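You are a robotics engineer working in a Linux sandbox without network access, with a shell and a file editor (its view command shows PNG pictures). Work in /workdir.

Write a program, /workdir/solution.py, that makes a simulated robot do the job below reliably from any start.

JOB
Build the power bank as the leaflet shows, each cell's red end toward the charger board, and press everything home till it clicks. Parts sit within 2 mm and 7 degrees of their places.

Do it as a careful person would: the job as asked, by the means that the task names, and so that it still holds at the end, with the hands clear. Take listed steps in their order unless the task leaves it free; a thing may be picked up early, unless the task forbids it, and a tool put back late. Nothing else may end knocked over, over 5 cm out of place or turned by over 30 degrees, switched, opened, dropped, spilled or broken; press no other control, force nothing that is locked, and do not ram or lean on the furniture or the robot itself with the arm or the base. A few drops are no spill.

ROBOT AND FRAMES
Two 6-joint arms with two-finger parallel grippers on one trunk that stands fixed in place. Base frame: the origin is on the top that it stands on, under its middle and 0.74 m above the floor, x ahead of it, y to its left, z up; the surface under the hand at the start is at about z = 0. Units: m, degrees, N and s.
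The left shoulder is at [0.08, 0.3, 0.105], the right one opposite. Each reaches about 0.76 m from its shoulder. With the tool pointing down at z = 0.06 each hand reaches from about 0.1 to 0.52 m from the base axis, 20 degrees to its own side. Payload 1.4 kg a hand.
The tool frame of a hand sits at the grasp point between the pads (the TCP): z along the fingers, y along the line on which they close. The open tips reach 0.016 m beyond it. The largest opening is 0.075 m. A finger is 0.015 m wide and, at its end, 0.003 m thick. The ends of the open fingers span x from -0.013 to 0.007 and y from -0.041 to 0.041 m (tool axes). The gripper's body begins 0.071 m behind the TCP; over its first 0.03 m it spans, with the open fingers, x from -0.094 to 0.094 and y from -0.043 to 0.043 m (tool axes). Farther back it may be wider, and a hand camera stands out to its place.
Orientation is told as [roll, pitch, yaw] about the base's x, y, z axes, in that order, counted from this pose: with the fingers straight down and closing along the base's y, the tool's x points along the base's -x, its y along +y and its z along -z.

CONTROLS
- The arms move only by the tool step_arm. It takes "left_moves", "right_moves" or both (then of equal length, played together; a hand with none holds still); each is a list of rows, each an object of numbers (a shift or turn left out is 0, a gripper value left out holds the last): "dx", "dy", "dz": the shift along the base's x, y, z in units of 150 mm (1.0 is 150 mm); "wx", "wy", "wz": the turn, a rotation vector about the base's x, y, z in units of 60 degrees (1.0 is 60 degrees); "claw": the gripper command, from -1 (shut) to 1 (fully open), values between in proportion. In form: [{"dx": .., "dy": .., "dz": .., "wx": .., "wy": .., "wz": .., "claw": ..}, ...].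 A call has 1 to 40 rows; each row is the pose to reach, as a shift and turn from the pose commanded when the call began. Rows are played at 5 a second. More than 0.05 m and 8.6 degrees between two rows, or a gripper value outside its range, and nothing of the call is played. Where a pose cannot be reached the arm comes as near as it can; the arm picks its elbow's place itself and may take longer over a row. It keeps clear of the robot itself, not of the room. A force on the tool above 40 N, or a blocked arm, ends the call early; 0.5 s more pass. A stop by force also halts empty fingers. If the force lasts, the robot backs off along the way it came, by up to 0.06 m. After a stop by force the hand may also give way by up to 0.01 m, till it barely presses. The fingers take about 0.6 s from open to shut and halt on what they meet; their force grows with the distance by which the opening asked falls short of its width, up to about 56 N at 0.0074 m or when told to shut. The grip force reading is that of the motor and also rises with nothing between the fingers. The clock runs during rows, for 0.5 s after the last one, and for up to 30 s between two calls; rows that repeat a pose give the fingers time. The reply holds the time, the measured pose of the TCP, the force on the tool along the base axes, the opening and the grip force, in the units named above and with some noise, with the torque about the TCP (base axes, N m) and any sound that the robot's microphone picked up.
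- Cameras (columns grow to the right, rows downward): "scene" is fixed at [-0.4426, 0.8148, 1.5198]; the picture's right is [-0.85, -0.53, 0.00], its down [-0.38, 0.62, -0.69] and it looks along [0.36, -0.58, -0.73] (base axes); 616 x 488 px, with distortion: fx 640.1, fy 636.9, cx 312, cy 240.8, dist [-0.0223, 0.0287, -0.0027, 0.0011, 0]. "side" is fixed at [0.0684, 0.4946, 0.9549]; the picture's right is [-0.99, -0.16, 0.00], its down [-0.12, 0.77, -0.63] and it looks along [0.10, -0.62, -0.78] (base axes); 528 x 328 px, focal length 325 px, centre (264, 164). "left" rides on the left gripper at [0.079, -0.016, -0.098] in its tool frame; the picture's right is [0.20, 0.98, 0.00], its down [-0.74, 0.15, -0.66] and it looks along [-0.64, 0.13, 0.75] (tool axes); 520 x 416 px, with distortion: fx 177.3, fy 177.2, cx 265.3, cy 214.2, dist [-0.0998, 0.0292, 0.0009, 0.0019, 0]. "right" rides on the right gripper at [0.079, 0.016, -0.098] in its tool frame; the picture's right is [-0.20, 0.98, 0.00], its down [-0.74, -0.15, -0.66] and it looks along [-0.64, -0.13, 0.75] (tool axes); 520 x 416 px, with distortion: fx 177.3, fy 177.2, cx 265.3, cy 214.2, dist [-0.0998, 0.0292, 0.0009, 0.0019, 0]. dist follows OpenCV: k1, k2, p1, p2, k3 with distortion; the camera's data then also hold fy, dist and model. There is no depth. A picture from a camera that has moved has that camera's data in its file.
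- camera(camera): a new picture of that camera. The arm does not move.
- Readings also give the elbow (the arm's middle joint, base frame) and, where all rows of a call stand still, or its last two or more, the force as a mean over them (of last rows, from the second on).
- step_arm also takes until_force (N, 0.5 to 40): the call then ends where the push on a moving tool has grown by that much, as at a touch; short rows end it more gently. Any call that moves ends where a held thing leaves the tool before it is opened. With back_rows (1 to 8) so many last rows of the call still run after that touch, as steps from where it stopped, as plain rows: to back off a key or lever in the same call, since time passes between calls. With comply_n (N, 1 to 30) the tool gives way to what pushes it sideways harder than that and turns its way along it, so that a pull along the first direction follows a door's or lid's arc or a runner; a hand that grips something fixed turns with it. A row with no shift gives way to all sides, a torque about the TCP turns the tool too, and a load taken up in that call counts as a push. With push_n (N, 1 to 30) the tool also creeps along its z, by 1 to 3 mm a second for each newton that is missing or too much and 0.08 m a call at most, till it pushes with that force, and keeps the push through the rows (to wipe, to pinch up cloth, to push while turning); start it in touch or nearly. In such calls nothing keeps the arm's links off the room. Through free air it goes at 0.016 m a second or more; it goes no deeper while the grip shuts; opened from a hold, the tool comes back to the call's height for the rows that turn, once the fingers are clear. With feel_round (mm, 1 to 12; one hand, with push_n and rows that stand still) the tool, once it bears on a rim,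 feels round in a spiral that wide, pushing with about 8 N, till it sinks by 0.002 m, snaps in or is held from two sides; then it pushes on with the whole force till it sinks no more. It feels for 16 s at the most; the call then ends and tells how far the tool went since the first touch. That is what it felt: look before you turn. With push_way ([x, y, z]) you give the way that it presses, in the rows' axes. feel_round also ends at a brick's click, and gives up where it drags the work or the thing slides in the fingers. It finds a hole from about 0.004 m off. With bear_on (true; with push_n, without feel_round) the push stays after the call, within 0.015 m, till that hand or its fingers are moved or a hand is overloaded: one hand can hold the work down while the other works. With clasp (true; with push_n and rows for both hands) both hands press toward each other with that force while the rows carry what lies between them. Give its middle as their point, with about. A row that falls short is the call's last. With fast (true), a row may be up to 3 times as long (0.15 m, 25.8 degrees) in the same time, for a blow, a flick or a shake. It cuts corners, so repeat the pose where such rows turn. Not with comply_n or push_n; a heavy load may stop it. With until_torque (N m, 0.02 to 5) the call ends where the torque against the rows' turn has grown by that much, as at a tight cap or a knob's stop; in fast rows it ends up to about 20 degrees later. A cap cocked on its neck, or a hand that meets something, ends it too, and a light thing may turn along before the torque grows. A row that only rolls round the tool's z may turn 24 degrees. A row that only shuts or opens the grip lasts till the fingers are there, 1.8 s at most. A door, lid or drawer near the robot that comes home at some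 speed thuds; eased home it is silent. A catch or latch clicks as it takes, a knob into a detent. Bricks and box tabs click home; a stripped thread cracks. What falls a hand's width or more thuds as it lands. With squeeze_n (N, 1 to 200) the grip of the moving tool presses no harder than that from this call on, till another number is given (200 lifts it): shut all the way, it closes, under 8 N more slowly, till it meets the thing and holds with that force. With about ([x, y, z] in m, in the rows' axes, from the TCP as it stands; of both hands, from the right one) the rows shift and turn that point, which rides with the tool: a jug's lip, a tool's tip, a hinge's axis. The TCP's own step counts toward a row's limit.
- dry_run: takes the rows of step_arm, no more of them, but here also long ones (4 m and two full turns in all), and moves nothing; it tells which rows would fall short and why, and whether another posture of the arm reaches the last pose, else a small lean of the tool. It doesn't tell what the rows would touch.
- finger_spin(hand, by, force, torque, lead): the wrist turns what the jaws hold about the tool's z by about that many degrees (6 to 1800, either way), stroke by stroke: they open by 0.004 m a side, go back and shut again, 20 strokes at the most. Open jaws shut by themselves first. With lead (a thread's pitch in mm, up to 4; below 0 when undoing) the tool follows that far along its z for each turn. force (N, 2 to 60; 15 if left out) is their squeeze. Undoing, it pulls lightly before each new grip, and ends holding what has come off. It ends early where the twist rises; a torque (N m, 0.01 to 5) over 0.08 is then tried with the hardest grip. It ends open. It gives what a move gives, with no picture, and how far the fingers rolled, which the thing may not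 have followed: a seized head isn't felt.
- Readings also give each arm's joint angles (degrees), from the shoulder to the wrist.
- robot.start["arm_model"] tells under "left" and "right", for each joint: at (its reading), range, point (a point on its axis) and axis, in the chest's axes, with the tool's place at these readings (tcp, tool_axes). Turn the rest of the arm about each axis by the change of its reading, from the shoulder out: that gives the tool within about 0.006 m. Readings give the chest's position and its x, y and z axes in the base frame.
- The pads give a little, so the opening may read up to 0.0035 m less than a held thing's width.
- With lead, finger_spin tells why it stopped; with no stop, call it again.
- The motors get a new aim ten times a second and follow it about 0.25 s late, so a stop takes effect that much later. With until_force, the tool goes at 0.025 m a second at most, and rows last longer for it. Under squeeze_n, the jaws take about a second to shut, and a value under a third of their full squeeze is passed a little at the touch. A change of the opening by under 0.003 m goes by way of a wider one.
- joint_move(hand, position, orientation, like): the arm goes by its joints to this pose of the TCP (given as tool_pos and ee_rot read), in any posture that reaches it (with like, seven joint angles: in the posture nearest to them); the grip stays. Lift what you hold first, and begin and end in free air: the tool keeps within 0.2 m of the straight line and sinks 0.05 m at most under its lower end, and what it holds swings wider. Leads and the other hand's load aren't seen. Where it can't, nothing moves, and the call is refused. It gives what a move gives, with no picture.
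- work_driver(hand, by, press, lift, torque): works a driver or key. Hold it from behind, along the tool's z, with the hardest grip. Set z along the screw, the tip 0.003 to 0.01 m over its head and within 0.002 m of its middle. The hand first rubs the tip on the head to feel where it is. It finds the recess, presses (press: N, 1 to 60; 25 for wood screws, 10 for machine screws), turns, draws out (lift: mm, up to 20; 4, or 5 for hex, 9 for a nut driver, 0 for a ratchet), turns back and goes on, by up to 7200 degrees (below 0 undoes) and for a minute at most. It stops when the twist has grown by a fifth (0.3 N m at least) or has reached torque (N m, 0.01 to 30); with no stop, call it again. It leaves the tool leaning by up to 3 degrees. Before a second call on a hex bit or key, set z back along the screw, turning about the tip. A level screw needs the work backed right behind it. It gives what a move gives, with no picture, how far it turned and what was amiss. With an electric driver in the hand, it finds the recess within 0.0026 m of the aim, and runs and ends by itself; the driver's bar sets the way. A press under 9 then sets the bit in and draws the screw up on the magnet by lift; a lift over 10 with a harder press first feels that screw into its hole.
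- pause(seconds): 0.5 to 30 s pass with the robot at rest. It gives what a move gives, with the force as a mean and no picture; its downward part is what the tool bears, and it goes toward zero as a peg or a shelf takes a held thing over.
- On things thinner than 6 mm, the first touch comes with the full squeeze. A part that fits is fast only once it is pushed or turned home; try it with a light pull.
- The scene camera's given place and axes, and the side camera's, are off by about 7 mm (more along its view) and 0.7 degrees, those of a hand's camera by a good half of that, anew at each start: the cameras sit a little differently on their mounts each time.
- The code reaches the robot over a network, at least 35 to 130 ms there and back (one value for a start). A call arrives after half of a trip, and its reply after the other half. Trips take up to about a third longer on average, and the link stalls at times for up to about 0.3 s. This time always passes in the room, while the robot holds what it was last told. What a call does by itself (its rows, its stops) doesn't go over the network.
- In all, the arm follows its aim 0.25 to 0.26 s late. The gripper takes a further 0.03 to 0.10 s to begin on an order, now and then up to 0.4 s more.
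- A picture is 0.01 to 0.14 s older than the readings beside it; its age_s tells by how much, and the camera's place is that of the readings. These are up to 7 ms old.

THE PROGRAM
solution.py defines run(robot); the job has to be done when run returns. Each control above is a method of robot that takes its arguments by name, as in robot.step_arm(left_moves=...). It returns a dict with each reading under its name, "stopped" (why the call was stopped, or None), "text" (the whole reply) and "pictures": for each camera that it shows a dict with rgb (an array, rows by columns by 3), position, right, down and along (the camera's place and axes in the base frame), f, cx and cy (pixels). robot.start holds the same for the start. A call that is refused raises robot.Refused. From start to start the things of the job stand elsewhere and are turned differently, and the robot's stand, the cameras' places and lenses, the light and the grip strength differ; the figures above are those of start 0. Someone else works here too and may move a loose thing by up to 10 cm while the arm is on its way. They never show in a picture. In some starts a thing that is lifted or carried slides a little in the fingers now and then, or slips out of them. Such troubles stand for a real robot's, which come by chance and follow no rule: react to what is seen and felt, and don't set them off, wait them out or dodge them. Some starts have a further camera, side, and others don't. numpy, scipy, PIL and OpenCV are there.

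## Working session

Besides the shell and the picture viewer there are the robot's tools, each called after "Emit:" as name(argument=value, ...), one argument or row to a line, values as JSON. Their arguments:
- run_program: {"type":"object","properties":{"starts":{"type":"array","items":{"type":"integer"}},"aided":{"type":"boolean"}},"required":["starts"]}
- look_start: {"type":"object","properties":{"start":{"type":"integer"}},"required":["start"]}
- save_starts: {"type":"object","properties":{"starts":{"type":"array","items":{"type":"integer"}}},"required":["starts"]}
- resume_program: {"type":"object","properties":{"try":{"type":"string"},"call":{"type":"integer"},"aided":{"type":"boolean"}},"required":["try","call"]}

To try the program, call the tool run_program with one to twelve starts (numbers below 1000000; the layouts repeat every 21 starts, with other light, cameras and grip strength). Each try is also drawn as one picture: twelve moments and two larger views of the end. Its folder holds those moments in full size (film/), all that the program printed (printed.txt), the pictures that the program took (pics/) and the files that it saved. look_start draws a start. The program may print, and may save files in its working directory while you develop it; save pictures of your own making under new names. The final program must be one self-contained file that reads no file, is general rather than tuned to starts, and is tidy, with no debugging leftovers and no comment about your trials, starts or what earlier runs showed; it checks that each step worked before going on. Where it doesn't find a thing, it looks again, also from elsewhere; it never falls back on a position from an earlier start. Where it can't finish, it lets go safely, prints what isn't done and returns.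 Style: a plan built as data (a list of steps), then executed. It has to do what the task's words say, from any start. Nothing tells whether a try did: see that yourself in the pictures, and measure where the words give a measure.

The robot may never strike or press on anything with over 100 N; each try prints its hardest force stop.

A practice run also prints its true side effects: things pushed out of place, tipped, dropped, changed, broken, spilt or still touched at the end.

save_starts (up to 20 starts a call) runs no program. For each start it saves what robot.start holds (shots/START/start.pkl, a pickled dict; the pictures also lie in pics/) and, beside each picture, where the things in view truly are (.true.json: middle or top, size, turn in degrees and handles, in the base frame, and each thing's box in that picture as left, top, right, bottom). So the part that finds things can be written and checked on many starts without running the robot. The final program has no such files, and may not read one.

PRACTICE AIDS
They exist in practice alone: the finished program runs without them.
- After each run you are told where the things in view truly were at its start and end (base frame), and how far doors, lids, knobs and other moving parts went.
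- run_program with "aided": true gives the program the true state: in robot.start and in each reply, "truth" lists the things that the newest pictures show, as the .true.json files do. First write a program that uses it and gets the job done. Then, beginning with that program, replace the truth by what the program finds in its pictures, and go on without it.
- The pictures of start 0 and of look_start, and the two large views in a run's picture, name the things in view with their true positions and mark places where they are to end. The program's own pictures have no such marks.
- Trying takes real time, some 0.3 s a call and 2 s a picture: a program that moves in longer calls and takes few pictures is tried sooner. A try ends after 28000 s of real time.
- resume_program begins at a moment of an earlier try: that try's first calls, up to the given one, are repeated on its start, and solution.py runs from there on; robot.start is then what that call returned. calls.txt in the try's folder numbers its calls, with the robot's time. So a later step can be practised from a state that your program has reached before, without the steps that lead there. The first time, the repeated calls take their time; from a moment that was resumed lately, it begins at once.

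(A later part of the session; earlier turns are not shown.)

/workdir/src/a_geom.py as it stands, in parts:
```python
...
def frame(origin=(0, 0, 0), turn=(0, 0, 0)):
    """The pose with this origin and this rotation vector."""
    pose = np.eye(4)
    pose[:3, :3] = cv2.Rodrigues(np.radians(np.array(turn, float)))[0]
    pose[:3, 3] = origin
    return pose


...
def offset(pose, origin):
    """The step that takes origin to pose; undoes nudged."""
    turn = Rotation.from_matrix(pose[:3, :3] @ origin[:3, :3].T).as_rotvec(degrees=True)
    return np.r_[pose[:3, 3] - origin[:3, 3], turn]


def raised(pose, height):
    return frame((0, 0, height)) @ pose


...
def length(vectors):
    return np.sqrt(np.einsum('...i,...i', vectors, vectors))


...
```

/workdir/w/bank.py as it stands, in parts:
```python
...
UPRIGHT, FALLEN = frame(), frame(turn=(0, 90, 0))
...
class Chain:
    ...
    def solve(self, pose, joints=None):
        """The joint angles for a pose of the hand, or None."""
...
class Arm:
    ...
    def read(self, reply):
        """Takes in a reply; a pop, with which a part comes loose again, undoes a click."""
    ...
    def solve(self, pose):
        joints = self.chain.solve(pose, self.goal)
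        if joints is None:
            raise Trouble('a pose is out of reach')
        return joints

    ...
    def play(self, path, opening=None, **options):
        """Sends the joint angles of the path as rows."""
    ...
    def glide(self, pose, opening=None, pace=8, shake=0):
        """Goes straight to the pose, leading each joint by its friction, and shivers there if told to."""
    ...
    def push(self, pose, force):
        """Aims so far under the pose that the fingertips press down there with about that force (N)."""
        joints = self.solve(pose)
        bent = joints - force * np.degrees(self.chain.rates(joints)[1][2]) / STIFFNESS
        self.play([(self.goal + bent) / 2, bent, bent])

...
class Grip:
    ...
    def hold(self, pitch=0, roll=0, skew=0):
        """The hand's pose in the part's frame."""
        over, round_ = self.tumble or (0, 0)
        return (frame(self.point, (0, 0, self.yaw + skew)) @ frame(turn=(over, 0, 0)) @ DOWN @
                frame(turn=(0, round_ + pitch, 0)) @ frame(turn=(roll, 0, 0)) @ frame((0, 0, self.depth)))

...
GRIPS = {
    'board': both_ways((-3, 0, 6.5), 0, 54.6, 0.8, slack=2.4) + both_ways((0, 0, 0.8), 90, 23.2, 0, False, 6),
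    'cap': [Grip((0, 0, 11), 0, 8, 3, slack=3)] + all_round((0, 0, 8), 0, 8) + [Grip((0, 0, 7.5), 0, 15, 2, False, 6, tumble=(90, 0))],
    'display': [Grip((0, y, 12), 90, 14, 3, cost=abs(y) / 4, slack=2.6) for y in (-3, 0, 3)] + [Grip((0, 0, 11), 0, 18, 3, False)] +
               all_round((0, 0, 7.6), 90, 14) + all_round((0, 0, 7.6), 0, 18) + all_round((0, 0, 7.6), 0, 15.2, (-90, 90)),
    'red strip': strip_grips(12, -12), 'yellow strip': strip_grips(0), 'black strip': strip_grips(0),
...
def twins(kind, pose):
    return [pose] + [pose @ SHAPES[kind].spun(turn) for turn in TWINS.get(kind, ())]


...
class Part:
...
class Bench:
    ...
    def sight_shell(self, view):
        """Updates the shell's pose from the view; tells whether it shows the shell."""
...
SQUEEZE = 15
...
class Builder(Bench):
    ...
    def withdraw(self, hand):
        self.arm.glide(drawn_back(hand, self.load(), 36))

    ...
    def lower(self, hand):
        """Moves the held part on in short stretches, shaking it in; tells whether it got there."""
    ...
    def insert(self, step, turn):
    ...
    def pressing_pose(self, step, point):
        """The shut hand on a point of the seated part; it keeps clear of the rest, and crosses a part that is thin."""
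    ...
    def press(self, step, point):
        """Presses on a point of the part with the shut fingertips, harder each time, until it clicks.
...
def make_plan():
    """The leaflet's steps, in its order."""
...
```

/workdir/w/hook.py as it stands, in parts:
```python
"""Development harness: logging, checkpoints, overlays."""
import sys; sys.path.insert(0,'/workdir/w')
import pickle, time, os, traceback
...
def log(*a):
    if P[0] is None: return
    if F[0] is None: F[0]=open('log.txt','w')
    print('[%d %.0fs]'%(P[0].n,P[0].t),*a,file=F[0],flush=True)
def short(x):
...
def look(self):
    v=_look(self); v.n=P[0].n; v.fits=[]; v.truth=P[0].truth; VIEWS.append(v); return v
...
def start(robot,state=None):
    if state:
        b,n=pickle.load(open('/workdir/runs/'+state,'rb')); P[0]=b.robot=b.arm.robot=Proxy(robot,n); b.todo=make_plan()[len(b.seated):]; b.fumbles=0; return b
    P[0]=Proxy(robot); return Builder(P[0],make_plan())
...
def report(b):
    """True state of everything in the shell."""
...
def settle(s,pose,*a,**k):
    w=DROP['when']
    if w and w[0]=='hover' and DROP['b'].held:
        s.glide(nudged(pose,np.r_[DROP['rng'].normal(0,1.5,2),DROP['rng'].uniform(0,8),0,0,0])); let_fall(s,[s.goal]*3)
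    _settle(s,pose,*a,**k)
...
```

```bash
cd /workdir; cut -c1-190 runs/040_start53/log.txt | sed -E 's/ +/ /g; s/(err \[ ?[^ ]+ [^ ]+ [^ ]+)[^]]*/\1/' | grep -v "glide"
```

```text
[122 228s] settle P(166.1,-167.5,35.7 h-153.7 t0.3) within=0.50 tries=4 -> None err [-0.15 -0.39 -0.71] F [0.9 1.4 0.6]
[123 228s] sight_shell v123 -> True Fit(P(208.8,-223.6,0.3 h-63.3 t0.4) s0.98 v0.84)
[123 228s] shell [0.239, -0.223, 0.012] -63.0 board(-73,0,13 y0 t0) cap(-67,-11,20 y24 t0)
[125 234s] settle P(178.2,-156.4,26.0 h-153.3 t0.4) 0 within=1 -> None err [ 0.4 0.26 -0.38] F [ 0.9 -0.4 -1.2]
[127 238s] push P(178.3,-156.4,12.0 h-153.3 t0.4) 4 -> None err [ 1.03 -0. -0.4] F [-1.1 0.2 2.6]
[128 239s] push P(178.3,-156.4,12.0 h-153.3 t0.4) 8 -> None err [ 0.81 0.11 -0.68] F [-1.4 0.1 4.9]
[129 240s] push P(178.3,-156.4,12.0 h-153.3 t0.4) 12 -> None err [ 1.13 -0.42 -1.07] F [-0.8 0.2 8.8]
[130 241s] push P(178.3,-156.4,12.0 h-153.3 t0.4) 16 -> None err [ 0.91 -0.4 -1.44] F [-0.7 -0.4 11.4]
[131 242s] push P(178.3,-156.4,12.0 h-153.3 t0.4) 20 -> None err [ 0.33 -0.21 -1.52] F [ 0.5 -0.2 15.1]
[132 244s] push P(178.3,-156.4,12.0 h-153.3 t0.4) 24 -> None err [ 0.39 -0.58 -1.82] F [ 0.9 0.1 19.4]
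[134 247s] press charger board (0 3 1.60) -> True 
[135 247s] AFTER (0, 3, 1.6) 0 shell [0.24, -0.223, 0.012] -63.0 board(-73,0,13 y0 t0) cap(-68,-12,20 y24 t0)
[137 254s] settle P(192.2,-144.3,26.0 h-153.3 t0.4) 0 within=1 -> None err [-0.25 -0.3 -0.36] F [ 0.2 -1.7 0.8]
[139 257s] push P(192.3,-144.3,17.7 h-153.3 t0.4) 4 -> None err [ 1.02 -0.23 1.26] F [-0.5 0.2 2.9]
[140 258s] push P(192.3,-144.3,17.7 h-153.3 t0.4) 8 -> None err [ 1.66 0.56 0.35] F [ 0. -0.7 6.4]
[141 259s] push P(192.3,-144.3,17.7 h-153.3 t0.4) 12 -> None err [ 1.72 0.19 -0.14] F [-0.8 -0.9 9.6]
[142 260s] push P(192.3,-144.3,17.7 h-153.3 t0.4) 16 -> None err [ 1.88 -0.08 -0.34] F [-0.6 0. 12.9]
[143 261s] push P(192.3,-144.3,17.7 h-153.3 t0.4) 20 -> None err [ 1.49 0.21 -0.61] F [-0.4 -1.2 15.5]
[144 262s] push P(192.3,-144.3,17.7 h-153.3 t0.4) 24 -> None err [ 1.86 0.24 -0.91] F [ 0. -0.3 19.9]
[146 265s] press charger board (-4.50 21 7.30) -> True 
[147 265s] AFTER (-4.5, 21, 7.3) 0 shell [0.24, -0.223, 0.012] -63.0 board(-74,1,13 y0 t0) cap(-69,-11,20 y24 t0)
[149 273s] settle P(154.7,-163.1,26.0 h-153.3 t0.4) 0 within=1 -> None err [-0.78 -0.29 -0.46] F [ 0.1 -1.7 -0.4]
[151 276s] push P(154.8,-163.2,17.5 h-153.3 t0.4) 4 -> None err [ 0.25 0.23 0.03] F [0. 0.8 2.4]
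[152 277s] push P(154.8,-163.2,17.5 h-153.3 t0.4) 8 -> None err [ 0.32 0.05 -0.27] F [-0.3 0. 4.7]
[153 278s] push P(154.8,-163.2,17.5 h-153.3 t0.4) 12 -> None err [ 0.07 -0.31 -0.55] F [-0.7 0.6 8.7]
[154 280s] push P(154.8,-163.2,17.5 h-153.3 t0.4) 16 -> None err [-0.03 -0.54 -0.87] F [-1.4 -1.1 12.3]
[155 281s] push P(154.8,-163.2,17.5 h-153.3 t0.4) 20 -> None err [-0.06 -0.82 -0.97] F [ 0.2 0.8 15.8]
[156 282s] push P(154.8,-163.2,17.5 h-153.3 t0.4) 24 -> None err [-0.41 -0.89 -1.3] F [-1.1 0.7 18.3]
[158 285s] press charger board (-4.50 -21 7.30) -> True 
[159 285s] AFTER (-4.5, -21, 7.3) 0 shell [0.24, -0.223, 0.012] -63.0 board(-74,1,13 y0 t0) cap(-68,-12,20 y24 t0)
[163 296s] settle P(174.2,-155.1,34.0 h-63.3 t0.4) 57.50 -> None err [-0.47 -0.83 -0.32] F [-0.1 -1.3 -1.1]
[164 296s] sight_shell v164 -> True Fit(P(209.4,-223.7,0.2 h-63.4 t0.4) s0.91 v0.70)
[165 299s] settle P(175.0,-155.2,34.7 h-63.4 t0.4) 57.50 -> None err [ 0.37 0.47 0.27] F [-0.8 -0.1 -0.2]
[167 306s] grip 0 15 -> None 6.6 at P(176.6,-154.8,17.4 h-63.6 t0.7)
[169 308s] PULL 2 shell [0.249, -0.217, 0.012] -65.0 board(-73,-0,13 y1 t0) cap(-67,-12,20 y25 t0)
[171 310s] PULL 4 shell [0.248, -0.217, 0.012] -64.0 board(-73,0,13 y0 t0) cap(-68,-11,20 y24 t0)
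[173 311s] PULL 6 shell [0.248, -0.217, 0.013] -64.0 board(-73,0,13 y0 t0) cap(-68,-11,21 y24 t0)
[175 315s] grip 57 -> None 54.8 at P(177.6,-154.2,18.1 h-63.4 t1.1)
[177 317s] shell [0.24, -0.218, 0.029] -62.0 board(-74,-0,14 y1 t1) cap(-69,-12,21 y24 t1)
[179 324s] settle P(179.0,-156.6,26.1 h-63.4 t0.4) 0 within=1 -> None err [0.57 1.13 0.04] F [ 0.1 0.1 -0.8]
[180 326s] !! None ['heard: pop']
[181 327s] push P(179.1,-156.5,12.6 h-63.4 t0.4) 4 -> None err [ 0.01 1.32 11.87] F [-1.6 0.5 14.3]
[183 330s] press charger board (0 3 1.60) -> False 
[184 330s] AFTER -1 shell [0.246, -0.214, 0.012] -67.0 board(-73,-1,22 y0 t1) cap(-67,-13,30 y25 t1)
```

```bash
cd /workdir; cat > solution.py <<'E'
import sys; sys.path.insert(0,'/workdir/w')
from hook import *
@guarded
def run(robot):
    b=start(robot,'039_start53/state_1.pkl'); arm=b.arm
    arm.read(robot.start); arm.aim,arm.goal=arm.reading,arm.joints
    arm.settle(arm.pose,within=.5,tries=4)
    plan=make_plan()
    b.sight_shell(b.look()); log(report(b))
    b.clicks=arm.clicks
    b.press(plan[1],(0,0,15)); b.look(); log('AFTER cap',arm.clicks-b.clicks,report(b))
    seat=b.seat(plan[1])
    if arm.clicks>b.clicks:
        grip=GRIPS['cap'][0]
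        hand=min((seat@t@grip.hold() for t in twins('cap',UPRIGHT)),key=lambda h:length(offset(h,arm.pose)[3:]))
        arm.settle(raised(hand,12),14); arm.glide(hand,pace=4,shake=.6); arm.grip(0,SQUEEZE)
        b.clicks=arm.clicks
        for h in range(1,14):
            arm.glide(raised(hand,h)); b.look(); log('PULL',h,short(arm.force),report(b))
            if arm.clicks<b.clicks: break
        if arm.clicks==b.clicks:
            arm.glide(hand,shake=.6)
            for k,d in enumerate((3,6,9,12)):
                for s in (1,-1):
                    arm.glide(hand@frame(turn=(0,0,s*d*2))); b.look(); log('TWIST',s*d*2,short(arm.force),report(b))
                if arm.clicks<b.clicks: break
        arm.glide(hand,shake=.6); arm.grip(12); b.withdraw(hand)
    b.seated.append(Part('cap',frame(plan[1].place)))
    b.sight_shell(b.look()); log(report(b))
    b.clicks=arm.clicks
    b.press(plan[0],(0,3,1.6)); b.look(); log('AFTER',arm.clicks-b.clicks,report(b))
E
```

```text
(no output)
```

Emit:
resume_program(
  try="039_start53",
  call=155,
  aided=true,
)

```text
start 53: the program ran to its end; ended at 304 s after 76 calls; force stops 0; side effects: none; picture: runs/041_start53/film.png
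truly, at the start (base frame, m): white bank shell middle [0.239, -0.223, 0.012], turned -63.0 degrees; red contact strip middle [0.319, -0.026, 0.014], turned 1.0 degrees; yellow contact strip middle [0.365, -0.026, 0.014], turned 1.0 degrees; black contact strip middle [0.411, -0.025, 0.014], turned 1.0 degrees; charger board middle [0.232, -0.003, 0.018], turned -89.0 degrees; level display middle [0.493, -0.225, 0.008], turned -41.0 degrees; blue button cap middle [0.148, -0.24, 0.008], turned -93.0 degrees; round green cell middle [0.346, -0.595, 0.009], turned -136.0 degrees; round green cell middle [0.424, -0.377, 0.014], turned 9.0 degrees; round green cell middle [0.139, -0.559, 0.009], turned 40.0 degrees; round green cell middle [0.337, -0.275, 0.009], turned -86.0 degrees; round green cell middle [0.423, -0.433, 0.014], turned 128.0 degrees; round green cell middle [0.444, -0.543, 0.009], turned -77.0 degrees; orange cell strap middle [0.251, -0.522, 0.013], turned -85.0 degrees; orange cell strap middle [0.35, -0.513, 0.013], turned -85.0 degrees; blue bank lid middle [0.405, -0.23, 0.019], turned -90.0 degrees
truly, at the end (base frame, m): white bank shell middle [0.238, -0.221, 0.012], turned -63.0 degrees; red contact strip middle [0.319, -0.026, 0.014], turned 1.0 degrees; yellow contact strip middle [0.365, -0.026, 0.014], turned 1.0 degrees; black contact strip middle [0.411, -0.025, 0.014], turned 1.0 degrees; charger board middle [0.205, -0.156, 0.013], turned -63.0 degrees; level display middle [0.493, -0.225, 0.008], turned -41.0 degrees; blue button cap middle [0.197, -0.166, 0.022], turned -30.0 degrees; round green cell middle [0.346, -0.595, 0.009], turned -136.0 degrees; round green cell middle [0.424, -0.377, 0.014], turned 9.0 degrees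; round green cell middle [0.139, -0.559, 0.009], turned 40.0 degrees; round green cell middle [0.337, -0.275, 0.009], turned -86.0 degrees; round green cell middle [0.423, -0.433, 0.014], turned 128.0 degrees; round green cell middle [0.444, -0.543, 0.009], turned -77.0 degrees; orange cell strap middle [0.251, -0.522, 0.013], turned -85.0 degrees; orange cell strap middle [0.35, -0.513, 0.013], turned -85.0 degrees; blue bank lid middle [0.405, -0.23, 0.019], turned -90.0 degrees
calls 196 sim 304 real 104 cpu 2
```

```bash
cd /workdir; cut -c1-190 runs/041_start53/log.txt | sed -E 's/ +/ /g; s/(err \[ ?[^ ]+ [^ ]+ [^ ]+)[^]]*/\1/; s/P\([^)]*\)//' | grep -v "glide"
```

```text
[122 207s] settle  within=0.50 tries=4 -> None err [ 0.28 -0.17 0.4] F [0.4 1. 0.5]
[123 207s] sight_shell v123 -> True Fit( s0.96 v0.85)
[123 207s] shell [0.24, -0.223, 0.012] -63.0 board(-74,-0,14 y0 t0) cap(-69,-12,23 y24 t0)
[127 216s] settle  0 within=1 -> None err [ 0.11 0.15 -0.56] F [0.5 0.8 0. ]
[129 219s] push  3 -> None err [ 0.79 -0.4 1.14] F [0.3 0.3 2.9]
[130 220s] !! None ['heard: snap']
[130 220s] push  5 -> None err [ 0.78 -0.31 0.65] F [-0.5 -0.4 4.1]
[132 222s] press button cap (0 0 15) -> True 
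[133 222s] AFTER cap 1 shell [0.24, -0.223, 0.012] -63.0 board(-73,-1,13 y0 t0) cap(-68,-12,22 y23 t0)
[135 228s] settle  14 -> None err [-0.89 -0.52 0.43] F [-0.7 -0.6 -0.8]
[137 233s] grip 0 15 -> None 6.6 at 
[139 234s] PULL 1 [ 0.4 0.9 -0.5] shell [0.239, -0.223, 0.012] -63.0 board(-74,1,13 y0 t0) cap(-69,-11,22 y20 t0)
[141 236s] PULL 2 [1.1 1.1 0.2] shell [0.239, -0.223, 0.012] -63.0 board(-74,1,13 y0 t0) cap(-68,-12,23 y20 t0)
[143 238s] PULL 3 [-0.6 -0.8 -0.8] shell [0.239, -0.223, 0.012] -63.0 board(-74,-0,13 y0 t0) cap(-68,-12,23 y20 t0)
[145 239s] PULL 4 [ 0.3 0.4 -0.5] shell [0.239, -0.223, 0.012] -63.0 board(-74,-0,13 y0 t0) cap(-68,-12,24 y20 t0)
[147 241s] PULL 5 [-0.3 0.4 0.6] shell [0.239, -0.223, 0.012] -63.0 board(-74,-0,13 y0 t0) cap(-68,-12,26 y20 t0)
[149 242s] PULL 6 [-0.6 -0.8 -0.5] shell [0.239, -0.223, 0.012] -63.0 board(-74,-0,13 y0 t0) cap(-68,-12,27 y20 t0)
[151 244s] PULL 7 [-0.7 -1.1 -0.3] shell [0.239, -0.223, 0.012] -63.0 board(-74,-0,13 y0 t0) cap(-68,-12,28 y20 t0)
[153 246s] PULL 8 [ 0.8 0.6 -0.4] shell [0.239, -0.223, 0.012] -63.0 board(-74,-0,13 y0 t0) cap(-69,-11,29 y20 t0)
[155 248s] PULL 9 [-1. -1.9 -0.6] shell [0.239, -0.223, 0.012] -63.0 board(-74,-0,13 y0 t0) cap(-68,-12,30 y20 t0)
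[157 250s] PULL 10 [-0.7 0. -0.7] shell [0.239, -0.223, 0.012] -63.0 board(-74,-0,13 y0 t0) cap(-69,-11,31 y20 t0)
[159 251s] PULL 11 [2.1 0.7 1.4] shell [0.239, -0.223, 0.012] -63.0 board(-74,-0,13 y0 t0) cap(-69,-11,31 y20 t0)
[161 253s] PULL 12 [1.4 0.6 0.8] shell [0.239, -0.223, 0.012] -63.0 board(-74,-0,13 y0 t0) cap(-68,-10,33 y20 t0)
[163 255s] PULL 13 [0.3 0.3 0.6] shell [0.239, -0.223, 0.012] -63.0 board(-74,-0,13 y0 t0) cap(-69,-11,34 y20 t0)
[166 259s] TWIST 6 [0.9 1.1 1.8] shell [0.239, -0.223, 0.012] -63.0 board(-74,1,13 y0 t0) cap(-68,-12,21 y14 t0)
[168 261s] TWIST -6 [-0.2 -1.1 0.7] shell [0.239, -0.223, 0.012] -63.0 board(-74,1,13 y0 t0) cap(-69,-11,21 y26 t1)
[170 263s] TWIST 12 [1.3 1.2 0.4] shell [0.239, -0.223, 0.012] -63.0 board(-74,1,13 y0 t0) cap(-68,-12,22 y8 t0)
[172 266s] TWIST -12 [0.6 0.6 1.3] shell [0.239, -0.223, 0.012] -63.0 board(-74,1,13 y0 t0) cap(-69,-11,21 y32 t0)
[174 269s] TWIST 18 [-0.2 -1.2 1.3] shell [0.239, -0.223, 0.012] -63.0 board(-74,1,13 y0 t0) cap(-68,-12,21 y2 t0)
[176 272s] TWIST -18 [-0.6 0.8 -0.1] shell [0.239, -0.223, 0.012] -63.0 board(-74,1,13 y0 t0) cap(-69,-11,22 y38 t1)
[178 275s] TWIST 24 [-0.7 -1. -0.1] shell [0.239, -0.224, 0.012] -63.0 board(-74,-0,13 y0 t0) cap(-68,-12,21 y-4 t0)
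[180 278s] TWIST -24 [-0.6 0.2 0.8] shell [0.239, -0.223, 0.012] -63.0 board(-73,-1,13 y0 t0) cap(-68,-12,21 y44 t0)
[182 283s] grip 12 -> None 11.3 at 
[184 285s] sight_shell v184 -> True Fit( s0.94 v0.88)
[184 285s] shell [0.238, -0.222, 0.012] -63.0 board(-73,0,13 y0 t0) cap(-68,-12,22 y20 t0)
[186 292s] settle  0 within=1 -> None err [-3.46 -3.19 4.23] F [-1. -0.5 3. ]
[188 295s] push  4 -> None err [ 0.91 1.91 -0.54] F [ 0.7 -0.2 6.6]
[189 296s] push  8 -> None err [ 1.5 1.31 -1.02] F [-0.9 0.7 9.7]
[190 297s] push  12 -> None err [ 1.26 1.15 -1.3] F [-0.4 -0.1 13.3]
[191 299s] push  16 -> None err [ 1.24 0.96 -1.6] F [-1.4 0.2 15.7]
[192 300s] push  20 -> None err [ 0.93 1.07 -1.77] F [ 0.6 0.7 19.8]
[193 301s] push  24 -> None err [ 0.81 0.69 -2.07] F [ 0.1 -0.1 22.4]
[195 304s] press charger board (0 3 1.60) -> True 
[196 304s] AFTER 0 shell [0.238, -0.221, 0.012] -63.0 board(-73,0,13 y0 t0) cap(-68,-12,22 y33 t0)
```

```bash
cd /workdir; cat > solution.py <<'E'
import sys; sys.path.insert(0,'/workdir/w')
from hook import *
@guarded
def run(robot):
    b=start(robot,'039_start53/state_1.pkl'); arm=b.arm
    arm.read(robot.start); arm.aim,arm.goal=arm.reading,arm.joints
    arm.settle(arm.pose,within=.5,tries=4)
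    plan=make_plan()
    b.sight_shell(b.look()); log(report(b))
    for k in range(2):
        b.clicks=arm.clicks
        b.press(plan[1],(0,0,15)); b.sight_shell(b.look()); log('AFTER cap',arm.clicks-b.clicks,report(b))
    b.clicks=arm.clicks
    hand=b.pressing_pose(plan[1],(0,0,15)); arm.settle(raised(hand,8),0); arm.glide(hand,pace=4)
    for f,d in ((10,4),(12,8),(14,12),(16,16),(20,20)):
        for s in (1,-1):
            arm.push(hand,f); arm.push(hand@frame((s*d,0,0)),f)
            if arm.clicks<b.clicks: break
        if arm.clicks<b.clicks: break
    arm.push(hand,5); arm.play([arm.solve(hand)]); b.withdraw(hand)
    b.sight_shell(b.look()); log('PROVOKED',arm.clicks-b.clicks,report(b))
    if arm.clicks<b.clicks:
        b.clicks=arm.clicks
        b.press(plan[1],(0,0,15)); b.sight_shell(b.look()); log('AFTER plain',arm.clicks-b.clicks,report(b))
        if arm.clicks==b.clicks:
            seat=b.seat(plan[1]); grip=GRIPS['cap'][0]
            hand=min((seat@t@grip.hold() for t in twins('cap',UPRIGHT)),key=lambda h:length(offset(h,arm.pose)[3:]))
            arm.settle(raised(hand,12),14); arm.glide(hand,pace=4,shake=.6); arm.grip(0,SQUEEZE)
            arm.glide(raised(hand,5),shake=.6); b.look(); log('LIFT',report(b))
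            arm.glide(raised(hand,1.6),shake=.6); arm.grip(11); b.withdraw(hand); b.sight_shell(b.look()); log(report(b))
            b.press(plan[1],(0,0,15)); b.sight_shell(b.look()); log('AFTER lift',arm.clicks-b.clicks,report(b))
E
```

```text
(no output)
```

Emit:
resume_program(
  try="039_start53",
  call=155,
  aided=true,
)

```text
start 53: the program ran to its end; ended at 276 s after 54 calls; force stops 0; side effects: none; picture: runs/042_start53/film.png
truly, at the start (base frame, m): white bank shell middle [0.239, -0.223, 0.012], turned -63.0 degrees; red contact strip middle [0.319, -0.026, 0.014], turned 1.0 degrees; yellow contact strip middle [0.365, -0.026, 0.014], turned 1.0 degrees; black contact strip middle [0.411, -0.025, 0.014], turned 1.0 degrees; charger board middle [0.232, -0.003, 0.018], turned -89.0 degrees; level display middle [0.493, -0.225, 0.008], turned -41.0 degrees; blue button cap middle [0.148, -0.24, 0.008], turned -93.0 degrees; round green cell middle [0.346, -0.595, 0.009], turned -136.0 degrees; round green cell middle [0.424, -0.377, 0.014], turned 9.0 degrees; round green cell middle [0.139, -0.559, 0.009], turned 40.0 degrees; round green cell middle [0.337, -0.275, 0.009], turned -86.0 degrees; round green cell middle [0.423, -0.433, 0.014], turned 128.0 degrees; round green cell middle [0.444, -0.543, 0.009], turned -77.0 degrees; orange cell strap middle [0.251, -0.522, 0.013], turned -85.0 degrees; orange cell strap middle [0.35, -0.513, 0.013], turned -85.0 degrees; blue bank lid middle [0.405, -0.23, 0.019], turned -90.0 degrees
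truly, at the end (base frame, m): white bank shell middle [0.24, -0.223, 0.012], turned -63.0 degrees; red contact strip middle [0.319, -0.026, 0.014], turned 1.0 degrees; yellow contact strip middle [0.365, -0.026, 0.014], turned 1.0 degrees; black contact strip middle [0.411, -0.025, 0.014], turned 1.0 degrees; charger board middle [0.207, -0.158, 0.013], turned -63.0 degrees; level display middle [0.493, -0.225, 0.008], turned -41.0 degrees; blue button cap middle [0.199, -0.168, 0.02], turned -39.0 degrees; round green cell middle [0.346, -0.595, 0.009], turned -136.0 degrees; round green cell middle [0.424, -0.377, 0.014], turned 9.0 degrees; round green cell middle [0.139, -0.559, 0.009], turned 40.0 degrees; round green cell middle [0.337, -0.275, 0.009], turned -86.0 degrees; round green cell middle [0.423, -0.433, 0.014], turned 128.0 degrees; round green cell middle [0.444, -0.543, 0.009], turned -77.0 degrees; orange cell strap middle [0.251, -0.522, 0.013], turned -85.0 degrees; orange cell strap middle [0.35, -0.513, 0.013], turned -85.0 degrees; blue bank lid middle [0.405, -0.23, 0.019], turned -90.0 degrees
calls 174 sim 276 real 52 cpu 1
```

```bash
cd /workdir; cut -c1-190 runs/042_start53/log.txt | sed -E 's/ +/ /g; s/(err \[ ?[^ ]+ [^ ]+ [^ ]+)[^]]*/\1/; s/P\([^)]*\)//' | grep -v -E "glide|sight_shell|settle"
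```

```text
[123 207s] shell [0.24, -0.223, 0.012] -63.0 board(-74,-0,14 y0 t0) cap(-69,-12,23 y24 t0)
[129 219s] push  3 -> None err [ 0.38 -0.74 1.18] F [ 1.1 -0.4 1.4]
[130 220s] !! None ['heard: snap']
[130 220s] push  5 -> None err [ 0.51 -0.5 0.66] F [-0.3 -0.9 4.4]
[132 222s] press button cap (0 0 15) -> True 
[133 222s] AFTER cap 1 shell [0.24, -0.223, 0.012] -63.0 board(-73,-1,13 y0 t0) cap(-68,-12,22 y24 t0)
[136 229s] push  3 -> None err [ 0.03 -0.29 1.09] F [-1.1 0.1 2.3]
[137 230s] push  5 -> None err [-0.27 -0.18 0.81] F [-0.7 -0.9 3.1]
[138 231s] push  6.50 -> None err [-0.04 -0.53 0.72] F [-0.8 0.8 5.9]
[139 232s] push  8 -> None err [ 0.12 -0.88 0.72] F [0.3 1. 6.6]
[140 233s] push  9.50 -> None err [ 0.11 -0.89 0.52] F [-1.7 -1. 7.9]
[141 234s] push  11 -> None err [ 0.3 -1.38 0.36] F [-0.9 0.5 7.8]
[142 236s] !! None ['heard: snap, pop']
[142 236s] push  13 -> None err [-0.02 -1.09 -1.16] F [-0.1 0.3 9.5]
[143 237s] push  15 -> None err [-0.05 -1.17 -1.31] F [-0.9 0.1 11. ]
[144 238s] push  18 -> None err [-0.07 -1.36 -1.61] F [-1.6 -0.7 12.7]
[146 240s] press button cap (0 0 15) -> True 
[147 240s] AFTER cap 0 shell [0.24, -0.223, 0.012] -63.0 board(-73,-1,13 y0 t0) cap(-68,-12,20 y24 t0)
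[151 250s] push  10 -> None err [-0.91 -1.09 -1.05] F [-1.8 -0.5 8.8]
[152 251s] push  10 -> None err [ 2.31 0.77 -0.55] F [-0.1 0.8 6.9]
[153 252s] push  10 -> None err [-1.15 -0.95 -0.93] F [0.7 0.9 8.3]
[154 253s] push  10 -> None err [-4.13 -3.22 -0.94] F [-2.3 -1.7 7.7]
[155 254s] push  12 -> None err [-0.82 -1.35 -0.63] F [0.1 1.1 9.5]
[156 256s] push  12 -> None err [ 5.07 3.35 -0.5] F [1.5 1. 9.8]
[157 257s] push  12 -> None err [-0.93 -1.21 -1.15] F [-0.9 -1.2 10.6]
[158 258s] push  12 -> None err [-6.58 -5.01 -1.08] F [-3.6 -1. 10.1]
[159 259s] push  14 -> None err [-1.14 -0.45 -0.88] F [ 0.8 0.2 11.2]
[160 260s] push  14 -> None err [ 7.87 5.3 -0.9] F [ 0.9 0.3 12.6]
[161 261s] push  14 -> None err [-0.83 -1.34 -1.2] F [-1.2 -2. 11.6]
[162 263s] push  14 -> None err [-9.97 -7.41 -1.56] F [-2.8 -0.9 12. ]
[163 264s] push  16 -> None err [-0.79 -0.9 -1.05] F [ 0.9 0. 12.2]
[164 265s] push  16 -> None err [10.71 7.47 -1.] F [ 3. 0. 13.]
[165 266s] push  16 -> None err [-1.02 -1.58 -1.64] F [-1.3 -0.8 14.2]
[166 267s] push  16 -> None err [-13.13 -8.93 -1.64] F [-3.6 -0.8 13.9]
[167 268s] push  20 -> None err [-1.5 -0.88 -1.37] F [ 0.9 0.3 16.2]
[168 270s] push  20 -> None err [13.7 9.22 -1.19] F [ 2.3 1.7 16.5]
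[169 271s] push  20 -> None err [-0.76 -1.61 -1.7] F [-2.8 -0.5 17.4]
[170 272s] push  20 -> None err [-16.21 -11.34 -1.95] F [-5. -0.8 16.7]
[171 273s] push  5 -> None err [-0.56 -0.27 0.24] F [1.2 2.4 3.9]
[174 276s] PROVOKED 0 shell [0.24, -0.223, 0.012] -63.0 board(-73,0,13 y0 t0) cap(-68,-12,20 y24 t0)
```

```bash
cd /workdir; cat > solution.py <<'E'
import sys; sys.path.insert(0,'/workdir/w')
from hook import *
@guarded
def run(robot):
    b=start(robot,'039_start53/state_1.pkl'); arm=b.arm
    arm.read(robot.start); arm.aim,arm.goal=arm.reading,arm.joints
    arm.settle(arm.pose,within=.5,tries=4)
    plan=make_plan()
    b.sight_shell(b.look()); log(report(b))
    for k in range(2):
        b.clicks=arm.clicks
        b.press(plan[1],(0,0,15)); b.sight_shell(b.look()); log('AFTER cap',arm.clicks-b.clicks,report(b))
    if arm.clicks==b.clicks:
        b.seated.append(Part('cap',frame(plan[1].place)))
        b.press(plan[0],(0,3,1.6)); b.sight_shell(b.look()); log('AFTER board press',arm.clicks-b.clicks,report(b)); b.seated.pop()
    for lift in (2,4,7,12):
        if arm.clicks==b.clicks:
            seat=b.seat(plan[1]); grip=GRIPS['cap'][0]
            hand=min((seat@t@grip.hold() for t in twins('cap',UPRIGHT)),key=lambda h:length(offset(h,arm.pose)[3:]))
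            arm.settle(raised(hand,12),14); arm.glide(hand,pace=4,shake=.6); arm.grip(0,SQUEEZE)
            arm.glide(raised(hand,lift),shake=.6); b.look(); log('LIFT',lift,report(b))
            arm.glide(raised(hand,1.2),shake=.6); arm.grip(11); b.withdraw(hand); b.sight_shell(b.look()); log(report(b))
            b.press(plan[1],(0,0,15)); b.sight_shell(b.look()); log('AFTER lift',arm.clicks-b.clicks,report(b))
E
```

```text
(no output)
```

Emit:
resume_program(
  try="039_start53",
  call=155,
  aided=true,
)

```text
start 53: the program ran to its end; ended at 235 s after 22 calls; force stops 0; side effects: none; picture: runs/043_start53/film.png
truly, at the start (base frame, m): white bank shell middle [0.239, -0.223, 0.012], turned -63.0 degrees; red contact strip middle [0.319, -0.026, 0.014], turned 1.0 degrees; yellow contact strip middle [0.365, -0.026, 0.014], turned 1.0 degrees; black contact strip middle [0.411, -0.025, 0.014], turned 1.0 degrees; charger board middle [0.232, -0.003, 0.018], turned -89.0 degrees; level display middle [0.493, -0.225, 0.008], turned -41.0 degrees; blue button cap middle [0.148, -0.24, 0.008], turned -93.0 degrees; round green cell middle [0.346, -0.595, 0.009], turned -136.0 degrees; round green cell middle [0.424, -0.377, 0.014], turned 9.0 degrees; round green cell middle [0.139, -0.559, 0.009], turned 40.0 degrees; round green cell middle [0.337, -0.275, 0.009], turned -86.0 degrees; round green cell middle [0.423, -0.433, 0.014], turned 128.0 degrees; round green cell middle [0.444, -0.543, 0.009], turned -77.0 degrees; orange cell strap middle [0.251, -0.522, 0.013], turned -85.0 degrees; orange cell strap middle [0.35, -0.513, 0.013], turned -85.0 degrees; blue bank lid middle [0.405, -0.23, 0.019], turned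 -90.0 degrees
truly, at the end (base frame, m): white bank shell middle [0.24, -0.223, 0.012], turned -63.0 degrees; red contact strip middle [0.319, -0.026, 0.014], turned 1.0 degrees; yellow contact strip middle [0.365, -0.026, 0.014], turned 1.0 degrees; black contact strip middle [0.411, -0.025, 0.014], turned 1.0 degrees; charger board middle [0.206, -0.158, 0.013], turned -63.0 degrees; level display middle [0.493, -0.225, 0.008], turned -41.0 degrees; blue button cap middle [0.199, -0.168, 0.02], turned -41.0 degrees; round green cell middle [0.346, -0.595, 0.009], turned -136.0 degrees; round green cell middle [0.424, -0.377, 0.014], turned 9.0 degrees; round green cell middle [0.139, -0.559, 0.009], turned 40.0 degrees; round green cell middle [0.337, -0.275, 0.009], turned -86.0 degrees; round green cell middle [0.423, -0.433, 0.014], turned 128.0 degrees; round green cell middle [0.444, -0.543, 0.009], turned -77.0 degrees; orange cell strap middle [0.251, -0.522, 0.013], turned -85.0 degrees; orange cell strap middle [0.35, -0.513, 0.013], turned -85.0 degrees; blue bank lid middle [0.405, -0.23, 0.019], turned -90.0 degrees
calls 142 sim 235 real 23 cpu 1
```

```bash
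cd /workdir; cut -c1-190 runs/043_start53/log.txt | sed -E 's/ +/ /g; s/(err \[ ?[^ ]+ [^ ]+ [^ ]+)[^]]*/\1/; s/P\([^)]*\)//' | grep -v -E "glide|sight_shell|settle|push +(3|5|6.50|8) "
```

```text
[123 207s] shell [0.24, -0.223, 0.012] -63.0 board(-74,-0,14 y0 t0) cap(-69,-12,23 y24 t0)
[127 215s] !! None ['heard: snap']
[129 217s] press button cap (0 0 15) -> True 
[130 217s] AFTER cap 1 shell [0.24, -0.223, 0.012] -63.0 board(-73,-1,13 y0 t0) cap(-68,-12,22 y22 t0)
[138 231s] push  9.50 -> None err [ 1.19 -0.34 0.81] F [-0.6 1.2 9.4]
[139 232s] !! None ['heard: snap']
[139 232s] push  11 -> None err [ 1.26 -0.21 -0.05] F [0. 0.1 7.5]
[141 235s] press button cap (0 0 15) -> True 
[142 235s] AFTER cap 1 shell [0.24, -0.223, 0.012] -63.0 board(-73,-1,13 y0 t0) cap(-68,-12,20 y22 t0)
```

```bash
cd /workdir; python - <<'E'
s=open('solution.py').read()
s=s.replace("""        b.press(plan[1],(0,0,15)); b.sight_shell(b.look()); log('AFTER cap'""","""        b.press(replace(plan[1],forces=(8,18)) if k else plan[1],(1.0*k,-0.8*k,15)); b.sight_shell(b.look()); log('AFTER cap'""")
open('solution.py','w').write(s)
E
```

```text
(no output)
```

Emit:
resume_program(
  try="039_start53",
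  call=155,
  aided=true,
)

```text
start 53: the program ran to its end; ended at 388 s after 120 calls; force stops 0; side effects: none; picture: runs/044_start53/film.png
truly, at the start (base frame, m): white bank shell middle [0.239, -0.223, 0.012], turned -63.0 degrees; red contact strip middle [0.319, -0.026, 0.014], turned 1.0 degrees; yellow contact strip middle [0.365, -0.026, 0.014], turned 1.0 degrees; black contact strip middle [0.411, -0.025, 0.014], turned 1.0 degrees; charger board middle [0.232, -0.003, 0.018], turned -89.0 degrees; level display middle [0.493, -0.225, 0.008], turned -41.0 degrees; blue button cap middle [0.148, -0.24, 0.008], turned -93.0 degrees; round green cell middle [0.346, -0.595, 0.009], turned -136.0 degrees; round green cell middle [0.424, -0.377, 0.014], turned 9.0 degrees; round green cell middle [0.139, -0.559, 0.009], turned 40.0 degrees; round green cell middle [0.337, -0.275, 0.009], turned -86.0 degrees; round green cell middle [0.423, -0.433, 0.014], turned 128.0 degrees; round green cell middle [0.444, -0.543, 0.009], turned -77.0 degrees; orange cell strap middle [0.251, -0.522, 0.013], turned -85.0 degrees; orange cell strap middle [0.35, -0.513, 0.013], turned -85.0 degrees; blue bank lid middle [0.405, -0.23, 0.019], turned -90.0 degrees
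truly, at the end (base frame, m): white bank shell middle [0.238, -0.22, 0.012], turned -64.0 degrees; red contact strip middle [0.319, -0.026, 0.014], turned 1.0 degrees; yellow contact strip middle [0.365, -0.026, 0.014], turned 1.0 degrees; black contact strip middle [0.411, -0.025, 0.014], turned 1.0 degrees; charger board middle [0.206, -0.154, 0.013], turned -64.0 degrees; level display middle [0.493, -0.225, 0.008], turned -41.0 degrees; blue button cap middle [0.198, -0.164, 0.02], turned -40.0 degrees; round green cell middle [0.346, -0.595, 0.009], turned -136.0 degrees; round green cell middle [0.424, -0.377, 0.014], turned 9.0 degrees; round green cell middle [0.139, -0.559, 0.009], turned 40.0 degrees; round green cell middle [0.337, -0.275, 0.009], turned -86.0 degrees; round green cell middle [0.423, -0.433, 0.014], turned 128.0 degrees; round green cell middle [0.444, -0.543, 0.009], turned -77.0 degrees; orange cell strap middle [0.251, -0.522, 0.013], turned -85.0 degrees; orange cell strap middle [0.35, -0.513, 0.013], turned -85.0 degrees; blue bank lid middle [0.405, -0.23, 0.019], turned -90.0 degrees
calls 240 sim 388 real 138 cpu 3
```

```bash
cd /workdir; cut -c1-190 runs/044_start53/log.txt | sed -E 's/ +/ /g; s/(err \[ ?[^ ]+ [^ ]+ [^ ]+)[^]]*/\1/; s/P\([^)]*\)//' | grep -v -E "glide|sight_shell|settle|push +(3|5|6.50) "
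```

```text
[123 207s] shell [0.24, -0.223, 0.012] -63.0 board(-74,-0,14 y0 t0) cap(-69,-12,23 y24 t0)
[127 214s] !! None ['heard: snap']
[129 217s] press button cap (0.00 -0.00 15) -> True 
[130 217s] AFTER cap 1 shell [0.24, -0.223, 0.012] -63.0 board(-73,-1,13 y0 t0) cap(-68,-12,22 y24 t0)
[134 226s] push  8 -> None err [ 0.24 -0.47 0.67] F [ 0.4 -0.9 5.6]
[135 228s] !! None ['heard: snap, pop']
[135 228s] push  18 -> None err [ 0.45 -1.26 -1.49] F [-0.6 -0.5 12.5]
[137 230s] press button cap (1.00 -0.80 15) -> True 
[138 230s] AFTER cap 0 shell [0.24, -0.223, 0.012] -63.0 board(-73,-1,13 y0 t0) cap(-68,-12,20 y23 t0)
[142 240s] push  4 -> None err [-2.64 -1.67 15.28] F [-0.1 -0.2 18.2]
[144 243s] press charger board (0 3 1.60) -> False 
[145 243s] AFTER board press 0 shell [0.24, -0.221, 0.012] -64.0 board(-73,0,13 y0 t0) cap(-68,-11,20 y23 t0)
[149 254s] grip 0 15 -> None 6.3 at 
[151 256s] LIFT 2 shell [0.24, -0.221, 0.012] -64.0 board(-73,-1,14 y0 t0) cap(-67,-12,22 y24 t0)
[153 260s] grip 11 -> None 11.6 at 
[155 262s] shell [0.24, -0.221, 0.012] -64.0 board(-74,-1,14 y0 t0) cap(-67,-13,22 y24 t0)
[161 272s] push  8 -> None err [ 1.18 -0.35 -0.54] F [-0.4 -0.4 6.1]
[162 273s] push  9.50 -> None err [ 1.17 -0.45 -0.64] F [-0.9 0.4 6.9]
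[163 274s] push  11 -> None err [ 1.25 -0.62 -0.74] F [-0.2 -0.6 8.6]
[164 275s] push  13 -> None err [ 0.86 -0.43 -0.92] F [ 0. -0.2 9. ]
[165 276s] push  15 -> None err [ 0.87 -0.76 -1.19] F [-0.4 -1.1 12.1]
[166 278s] push  18 -> None err [ 0.94 -0.94 -1.29] F [ 0.1 1.3 14. ]
[168 280s] press button cap (0 0 15) -> True 
[169 280s] AFTER lift 0 shell [0.24, -0.221, 0.012] -64.0 board(-73,-1,13 y0 t0) cap(-67,-13,20 y24 t0)
[173 291s] grip 0 15 -> None 6.5 at 
[175 293s] LIFT 4 shell [0.239, -0.221, 0.012] -64.0 board(-73,0,16 y0 t0) cap(-67,-11,24 y24 t0)
[177 296s] grip 11 -> None 10.6 at 
[179 298s] shell [0.239, -0.221, 0.012] -64.0 board(-74,2,14 y0 t0) cap(-68,-10,22 y23 t0)
[186 311s] push  8 -> None err [ 0.56 -0.86 -0.23] F [ 0.4 -0.7 4.7]
[187 312s] push  9.50 -> None err [ 0.61 -1.23 -0.33] F [-1.2 0.2 6.4]
[188 314s] push  11 -> None err [ 0.61 -1.23 -0.63] F [-0.7 -0.9 8. ]
[189 315s] push  13 -> None err [ 0.19 -0.91 -0.68] F [-0.3 -0.2 11.4]
[190 316s] push  15 -> None err [ 0.27 -1.29 -1.03] F [ 1. 1. 12.5]
[191 317s] push  18 -> None err [ 0.5 -1.73 -1.32] F [ 0.3 0. 14.4]
[193 320s] press button cap (0 0 15) -> True 
[194 320s] AFTER lift 0 shell [0.239, -0.221, 0.012] -64.0 board(-73,0,13 y0 t0) cap(-68,-11,20 y24 t0)
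[197 327s] grip 0 15 -> None 6.4 at 
[199 329s] LIFT 7 shell [0.238, -0.22, 0.012] -64.0 board(-73,1,19 y0 t0) cap(-67,-11,27 y23 t0)
[201 333s] grip 11 -> None 10.9 at 
[203 335s] shell [0.239, -0.22, 0.012] -64.0 board(-73,0,14 y0 t0) cap(-68,-11,22 y23 t0)
[209 345s] push  8 -> None err [ 0.44 0.12 -0.06] F [-0.3 -0.8 6.2]
[210 346s] push  9.50 -> None err [ 0.43 0.03 -0.16] F [-0.1 -0.1 7.4]
[211 347s] push  11 -> None err [ 0.31 -0.35 -0.36] F [-1.7 -0.3 9.1]
[212 349s] push  13 -> None err [ 0.09 -0.15 -0.54] F [-0.2 -0.1 10. ]
[213 350s] push  15 -> None err [ 0.29 -0.58 -0.79] F [-1.1 -0.8 11. ]
[214 351s] push  18 -> None err [-0.09 -0.3 -1.06] F [-0.6 -0.8 14.9]
[216 353s] press button cap (0 0 15) -> True 
[217 353s] AFTER lift 0 shell [0.239, -0.22, 0.012] -64.0 board(-73,0,13 y0 t0) cap(-68,-11,20 y23 t0)
[220 361s] grip 0 15 -> None 6.6 at 
[222 363s] LIFT 12 shell [0.238, -0.22, 0.012] -64.0 board(-73,0,24 y0 t0) cap(-68,-11,32 y23 t0)
[224 368s] grip 11 -> None 10.4 at 
[226 369s] shell [0.238, -0.22, 0.012] -64.0 board(-74,2,14 y0 t0) cap(-68,-10,22 y23 t0)
[232 379s] push  8 -> None err [ 0.6 -0.33 -0.45] F [-1.3 -1.1 5.3]
[233 380s] push  9.50 -> None err [ 0.59 -0.42 -0.65] F [-0.1 0.2 6.6]
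[234 382s] push  11 -> None err [ 0.65 -0.75 -0.56] F [0.2 1.1 8.7]
[235 383s] push  13 -> None err [ 0.06 -0.47 -0.59] F [ 0. 0.1 10.9]
[236 384s] push  15 -> None err [ 0.3 -0.82 -0.79] F [ 0.6 0.4 11. ]
[237 385s] push  18 -> None err [ 0.78 -1.61 -1.08] F [ 0. 0.8 14.1]
[239 388s] press button cap (0 0 15) -> True 
[240 388s] AFTER lift 0 shell [0.238, -0.22, 0.012] -64.0 board(-73,0,13 y0 t0) cap(-68,-11,20 y24 t0)
```

```bash
cd /workdir; cat > solution.py <<'E'
import sys; sys.path.insert(0,'/workdir/w')
from hook import *
@guarded
def run(robot):
    b=start(robot,'039_start53/state_1.pkl'); arm=b.arm
    arm.read(robot.start); arm.aim,arm.goal=arm.reading,arm.joints
    arm.settle(arm.pose,within=.5,tries=4)
    plan=make_plan()
    b.sight_shell(b.look()); log(report(b))
    for k in range(2):
        b.clicks=arm.clicks
        b.press(replace(plan[1],forces=(8,18)) if k else plan[1],(1.0*k,-0.8*k,15)); b.sight_shell(b.look()); log('AFTER cap',arm.clicks-b.clicks,report(b))
    b.seated.append(Part('cap',frame(plan[1].place)))
    for lift in (0,4,14,25):
        if arm.clicks==b.clicks and lift:
            seat=b.seat(plan[1]); grip=GRIPS['cap'][0]
            hand=min((seat@t@grip.hold() for t in twins('cap',UPRIGHT)),key=lambda h:length(offset(h,arm.pose)[3:]))
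            arm.settle(raised(hand,12),14); arm.glide(hand,pace=4,shake=.6); arm.grip(0,SQUEEZE)
            arm.glide(raised(hand,lift),shake=.6); b.look(); log('LIFT',lift,report(b))
            b.lower(raised(hand,1.2)); arm.grip(11); b.withdraw(hand); b.sight_shell(b.look()); log(report(b))
        for point in ((-4.5,21,7.3),(0,6,1.6)):
            if arm.clicks==b.clicks:
                arm.glide(raised(b.pressing_pose(plan[0],point),26),0)
                b.press(plan[0],point); b.sight_shell(b.look()); log('AFTER',lift,point,arm.clicks-b.clicks,report(b))
E
```

```text
(no output)
```

Emit:
resume_program(
  try="039_start53",
  call=155,
  aided=true,
)

```text
start 53: the program ran to its end; ended at 245 s after 28 calls; force stops 0; side effects: none; picture: runs/045_start53/film.png
truly, at the start (base frame, m): white bank shell middle [0.239, -0.223, 0.012], turned -63.0 degrees; red contact strip middle [0.319, -0.026, 0.014], turned 1.0 degrees; yellow contact strip middle [0.365, -0.026, 0.014], turned 1.0 degrees; black contact strip middle [0.411, -0.025, 0.014], turned 1.0 degrees; charger board middle [0.232, -0.003, 0.018], turned -89.0 degrees; level display middle [0.493, -0.225, 0.008], turned -41.0 degrees; blue button cap middle [0.148, -0.24, 0.008], turned -93.0 degrees; round green cell middle [0.346, -0.595, 0.009], turned -136.0 degrees; round green cell middle [0.424, -0.377, 0.014], turned 9.0 degrees; round green cell middle [0.139, -0.559, 0.009], turned 40.0 degrees; round green cell middle [0.337, -0.275, 0.009], turned -86.0 degrees; round green cell middle [0.423, -0.433, 0.014], turned 128.0 degrees; round green cell middle [0.444, -0.543, 0.009], turned -77.0 degrees; orange cell strap middle [0.251, -0.522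, 0.013], turned -85.0 degrees; orange cell strap middle [0.35, -0.513, 0.013], turned -85.0 degrees; blue bank lid middle [0.405, -0.23, 0.019], turned -90.0 degrees
truly, at the end (base frame, m): white bank shell middle [0.24, -0.223, 0.012], turned -63.0 degrees; red contact strip middle [0.319, -0.026, 0.014], turned 1.0 degrees; yellow contact strip middle [0.365, -0.026, 0.014], turned 1.0 degrees; black contact strip middle [0.411, -0.025, 0.014], turned 1.0 degrees; charger board middle [0.206, -0.158, 0.013], turned -63.0 degrees; level display middle [0.493, -0.225, 0.008], turned -41.0 degrees; blue button cap middle [0.199, -0.168, 0.02], turned -40.0 degrees; round green cell middle [0.346, -0.595, 0.009], turned -136.0 degrees; round green cell middle [0.424, -0.377, 0.014], turned 9.0 degrees; round green cell middle [0.139, -0.559, 0.009], turned 40.0 degrees; round green cell middle [0.337, -0.275, 0.009], turned -86.0 degrees; round green cell middle [0.423, -0.433, 0.014], turned 128.0 degrees; round green cell middle [0.444, -0.543, 0.009], turned -77.0 degrees; orange cell strap middle [0.251, -0.522, 0.013], turned -85.0 degrees; orange cell strap middle [0.35, -0.513, 0.013], turned -85.0 degrees; blue bank lid middle [0.405, -0.23, 0.019], turned -90.0 degrees
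calls 148 sim 245 real 28 cpu 1
```

```bash
cd /workdir; cut -c1-190 runs/045_start53/log.txt | sed -E 's/ +/ /g; s/(err \[ ?[^ ]+ [^ ]+ [^ ]+)[^]]*/\1/; s/P\([^)]*\)//' | grep -v -E "glide|sight_shell|settle|push +(3|5|6.50|12|16|20) |press"
```

```text
[123 207s] shell [0.24, -0.223, 0.012] -63.0 board(-74,-0,14 y0 t0) cap(-69,-12,23 y24 t0)
[128 217s] !! None ['heard: snap']
[131 220s] AFTER cap 1 shell [0.24, -0.223, 0.012] -63.0 board(-73,-1,13 y0 t0) cap(-68,-12,22 y23 t0)
[134 226s] push  8 -> None err [ 1.46 -0.36 0.74] F [-0.1 -0.3 5.7]
[135 227s] !! None ['heard: snap, pop']
[135 227s] push  18 -> None err [ 1.14 -1.18 -1.5] F [ 1.1 -0.1 14.2]
[138 230s] AFTER cap 0 shell [0.24, -0.223, 0.012] -63.0 board(-73,-1,13 y0 t0) cap(-68,-12,20 y23 t0)
[142 239s] push  4 -> None err [ 0.56 -0.34 1.29] F [0.2 0.7 3.3]
[143 240s] push  8 -> None err [ 0.84 -0.21 0.13] F [-0.2 -0.6 6.7]
[145 242s] !! None ['heard: snap']
[148 245s] AFTER 0 (-4.5, 21, 7.3) 1 shell [0.24, -0.223, 0.012] -63.0 board(-73,-1,13 y0 t0) cap(-68,-12,20 y23 t0)
```

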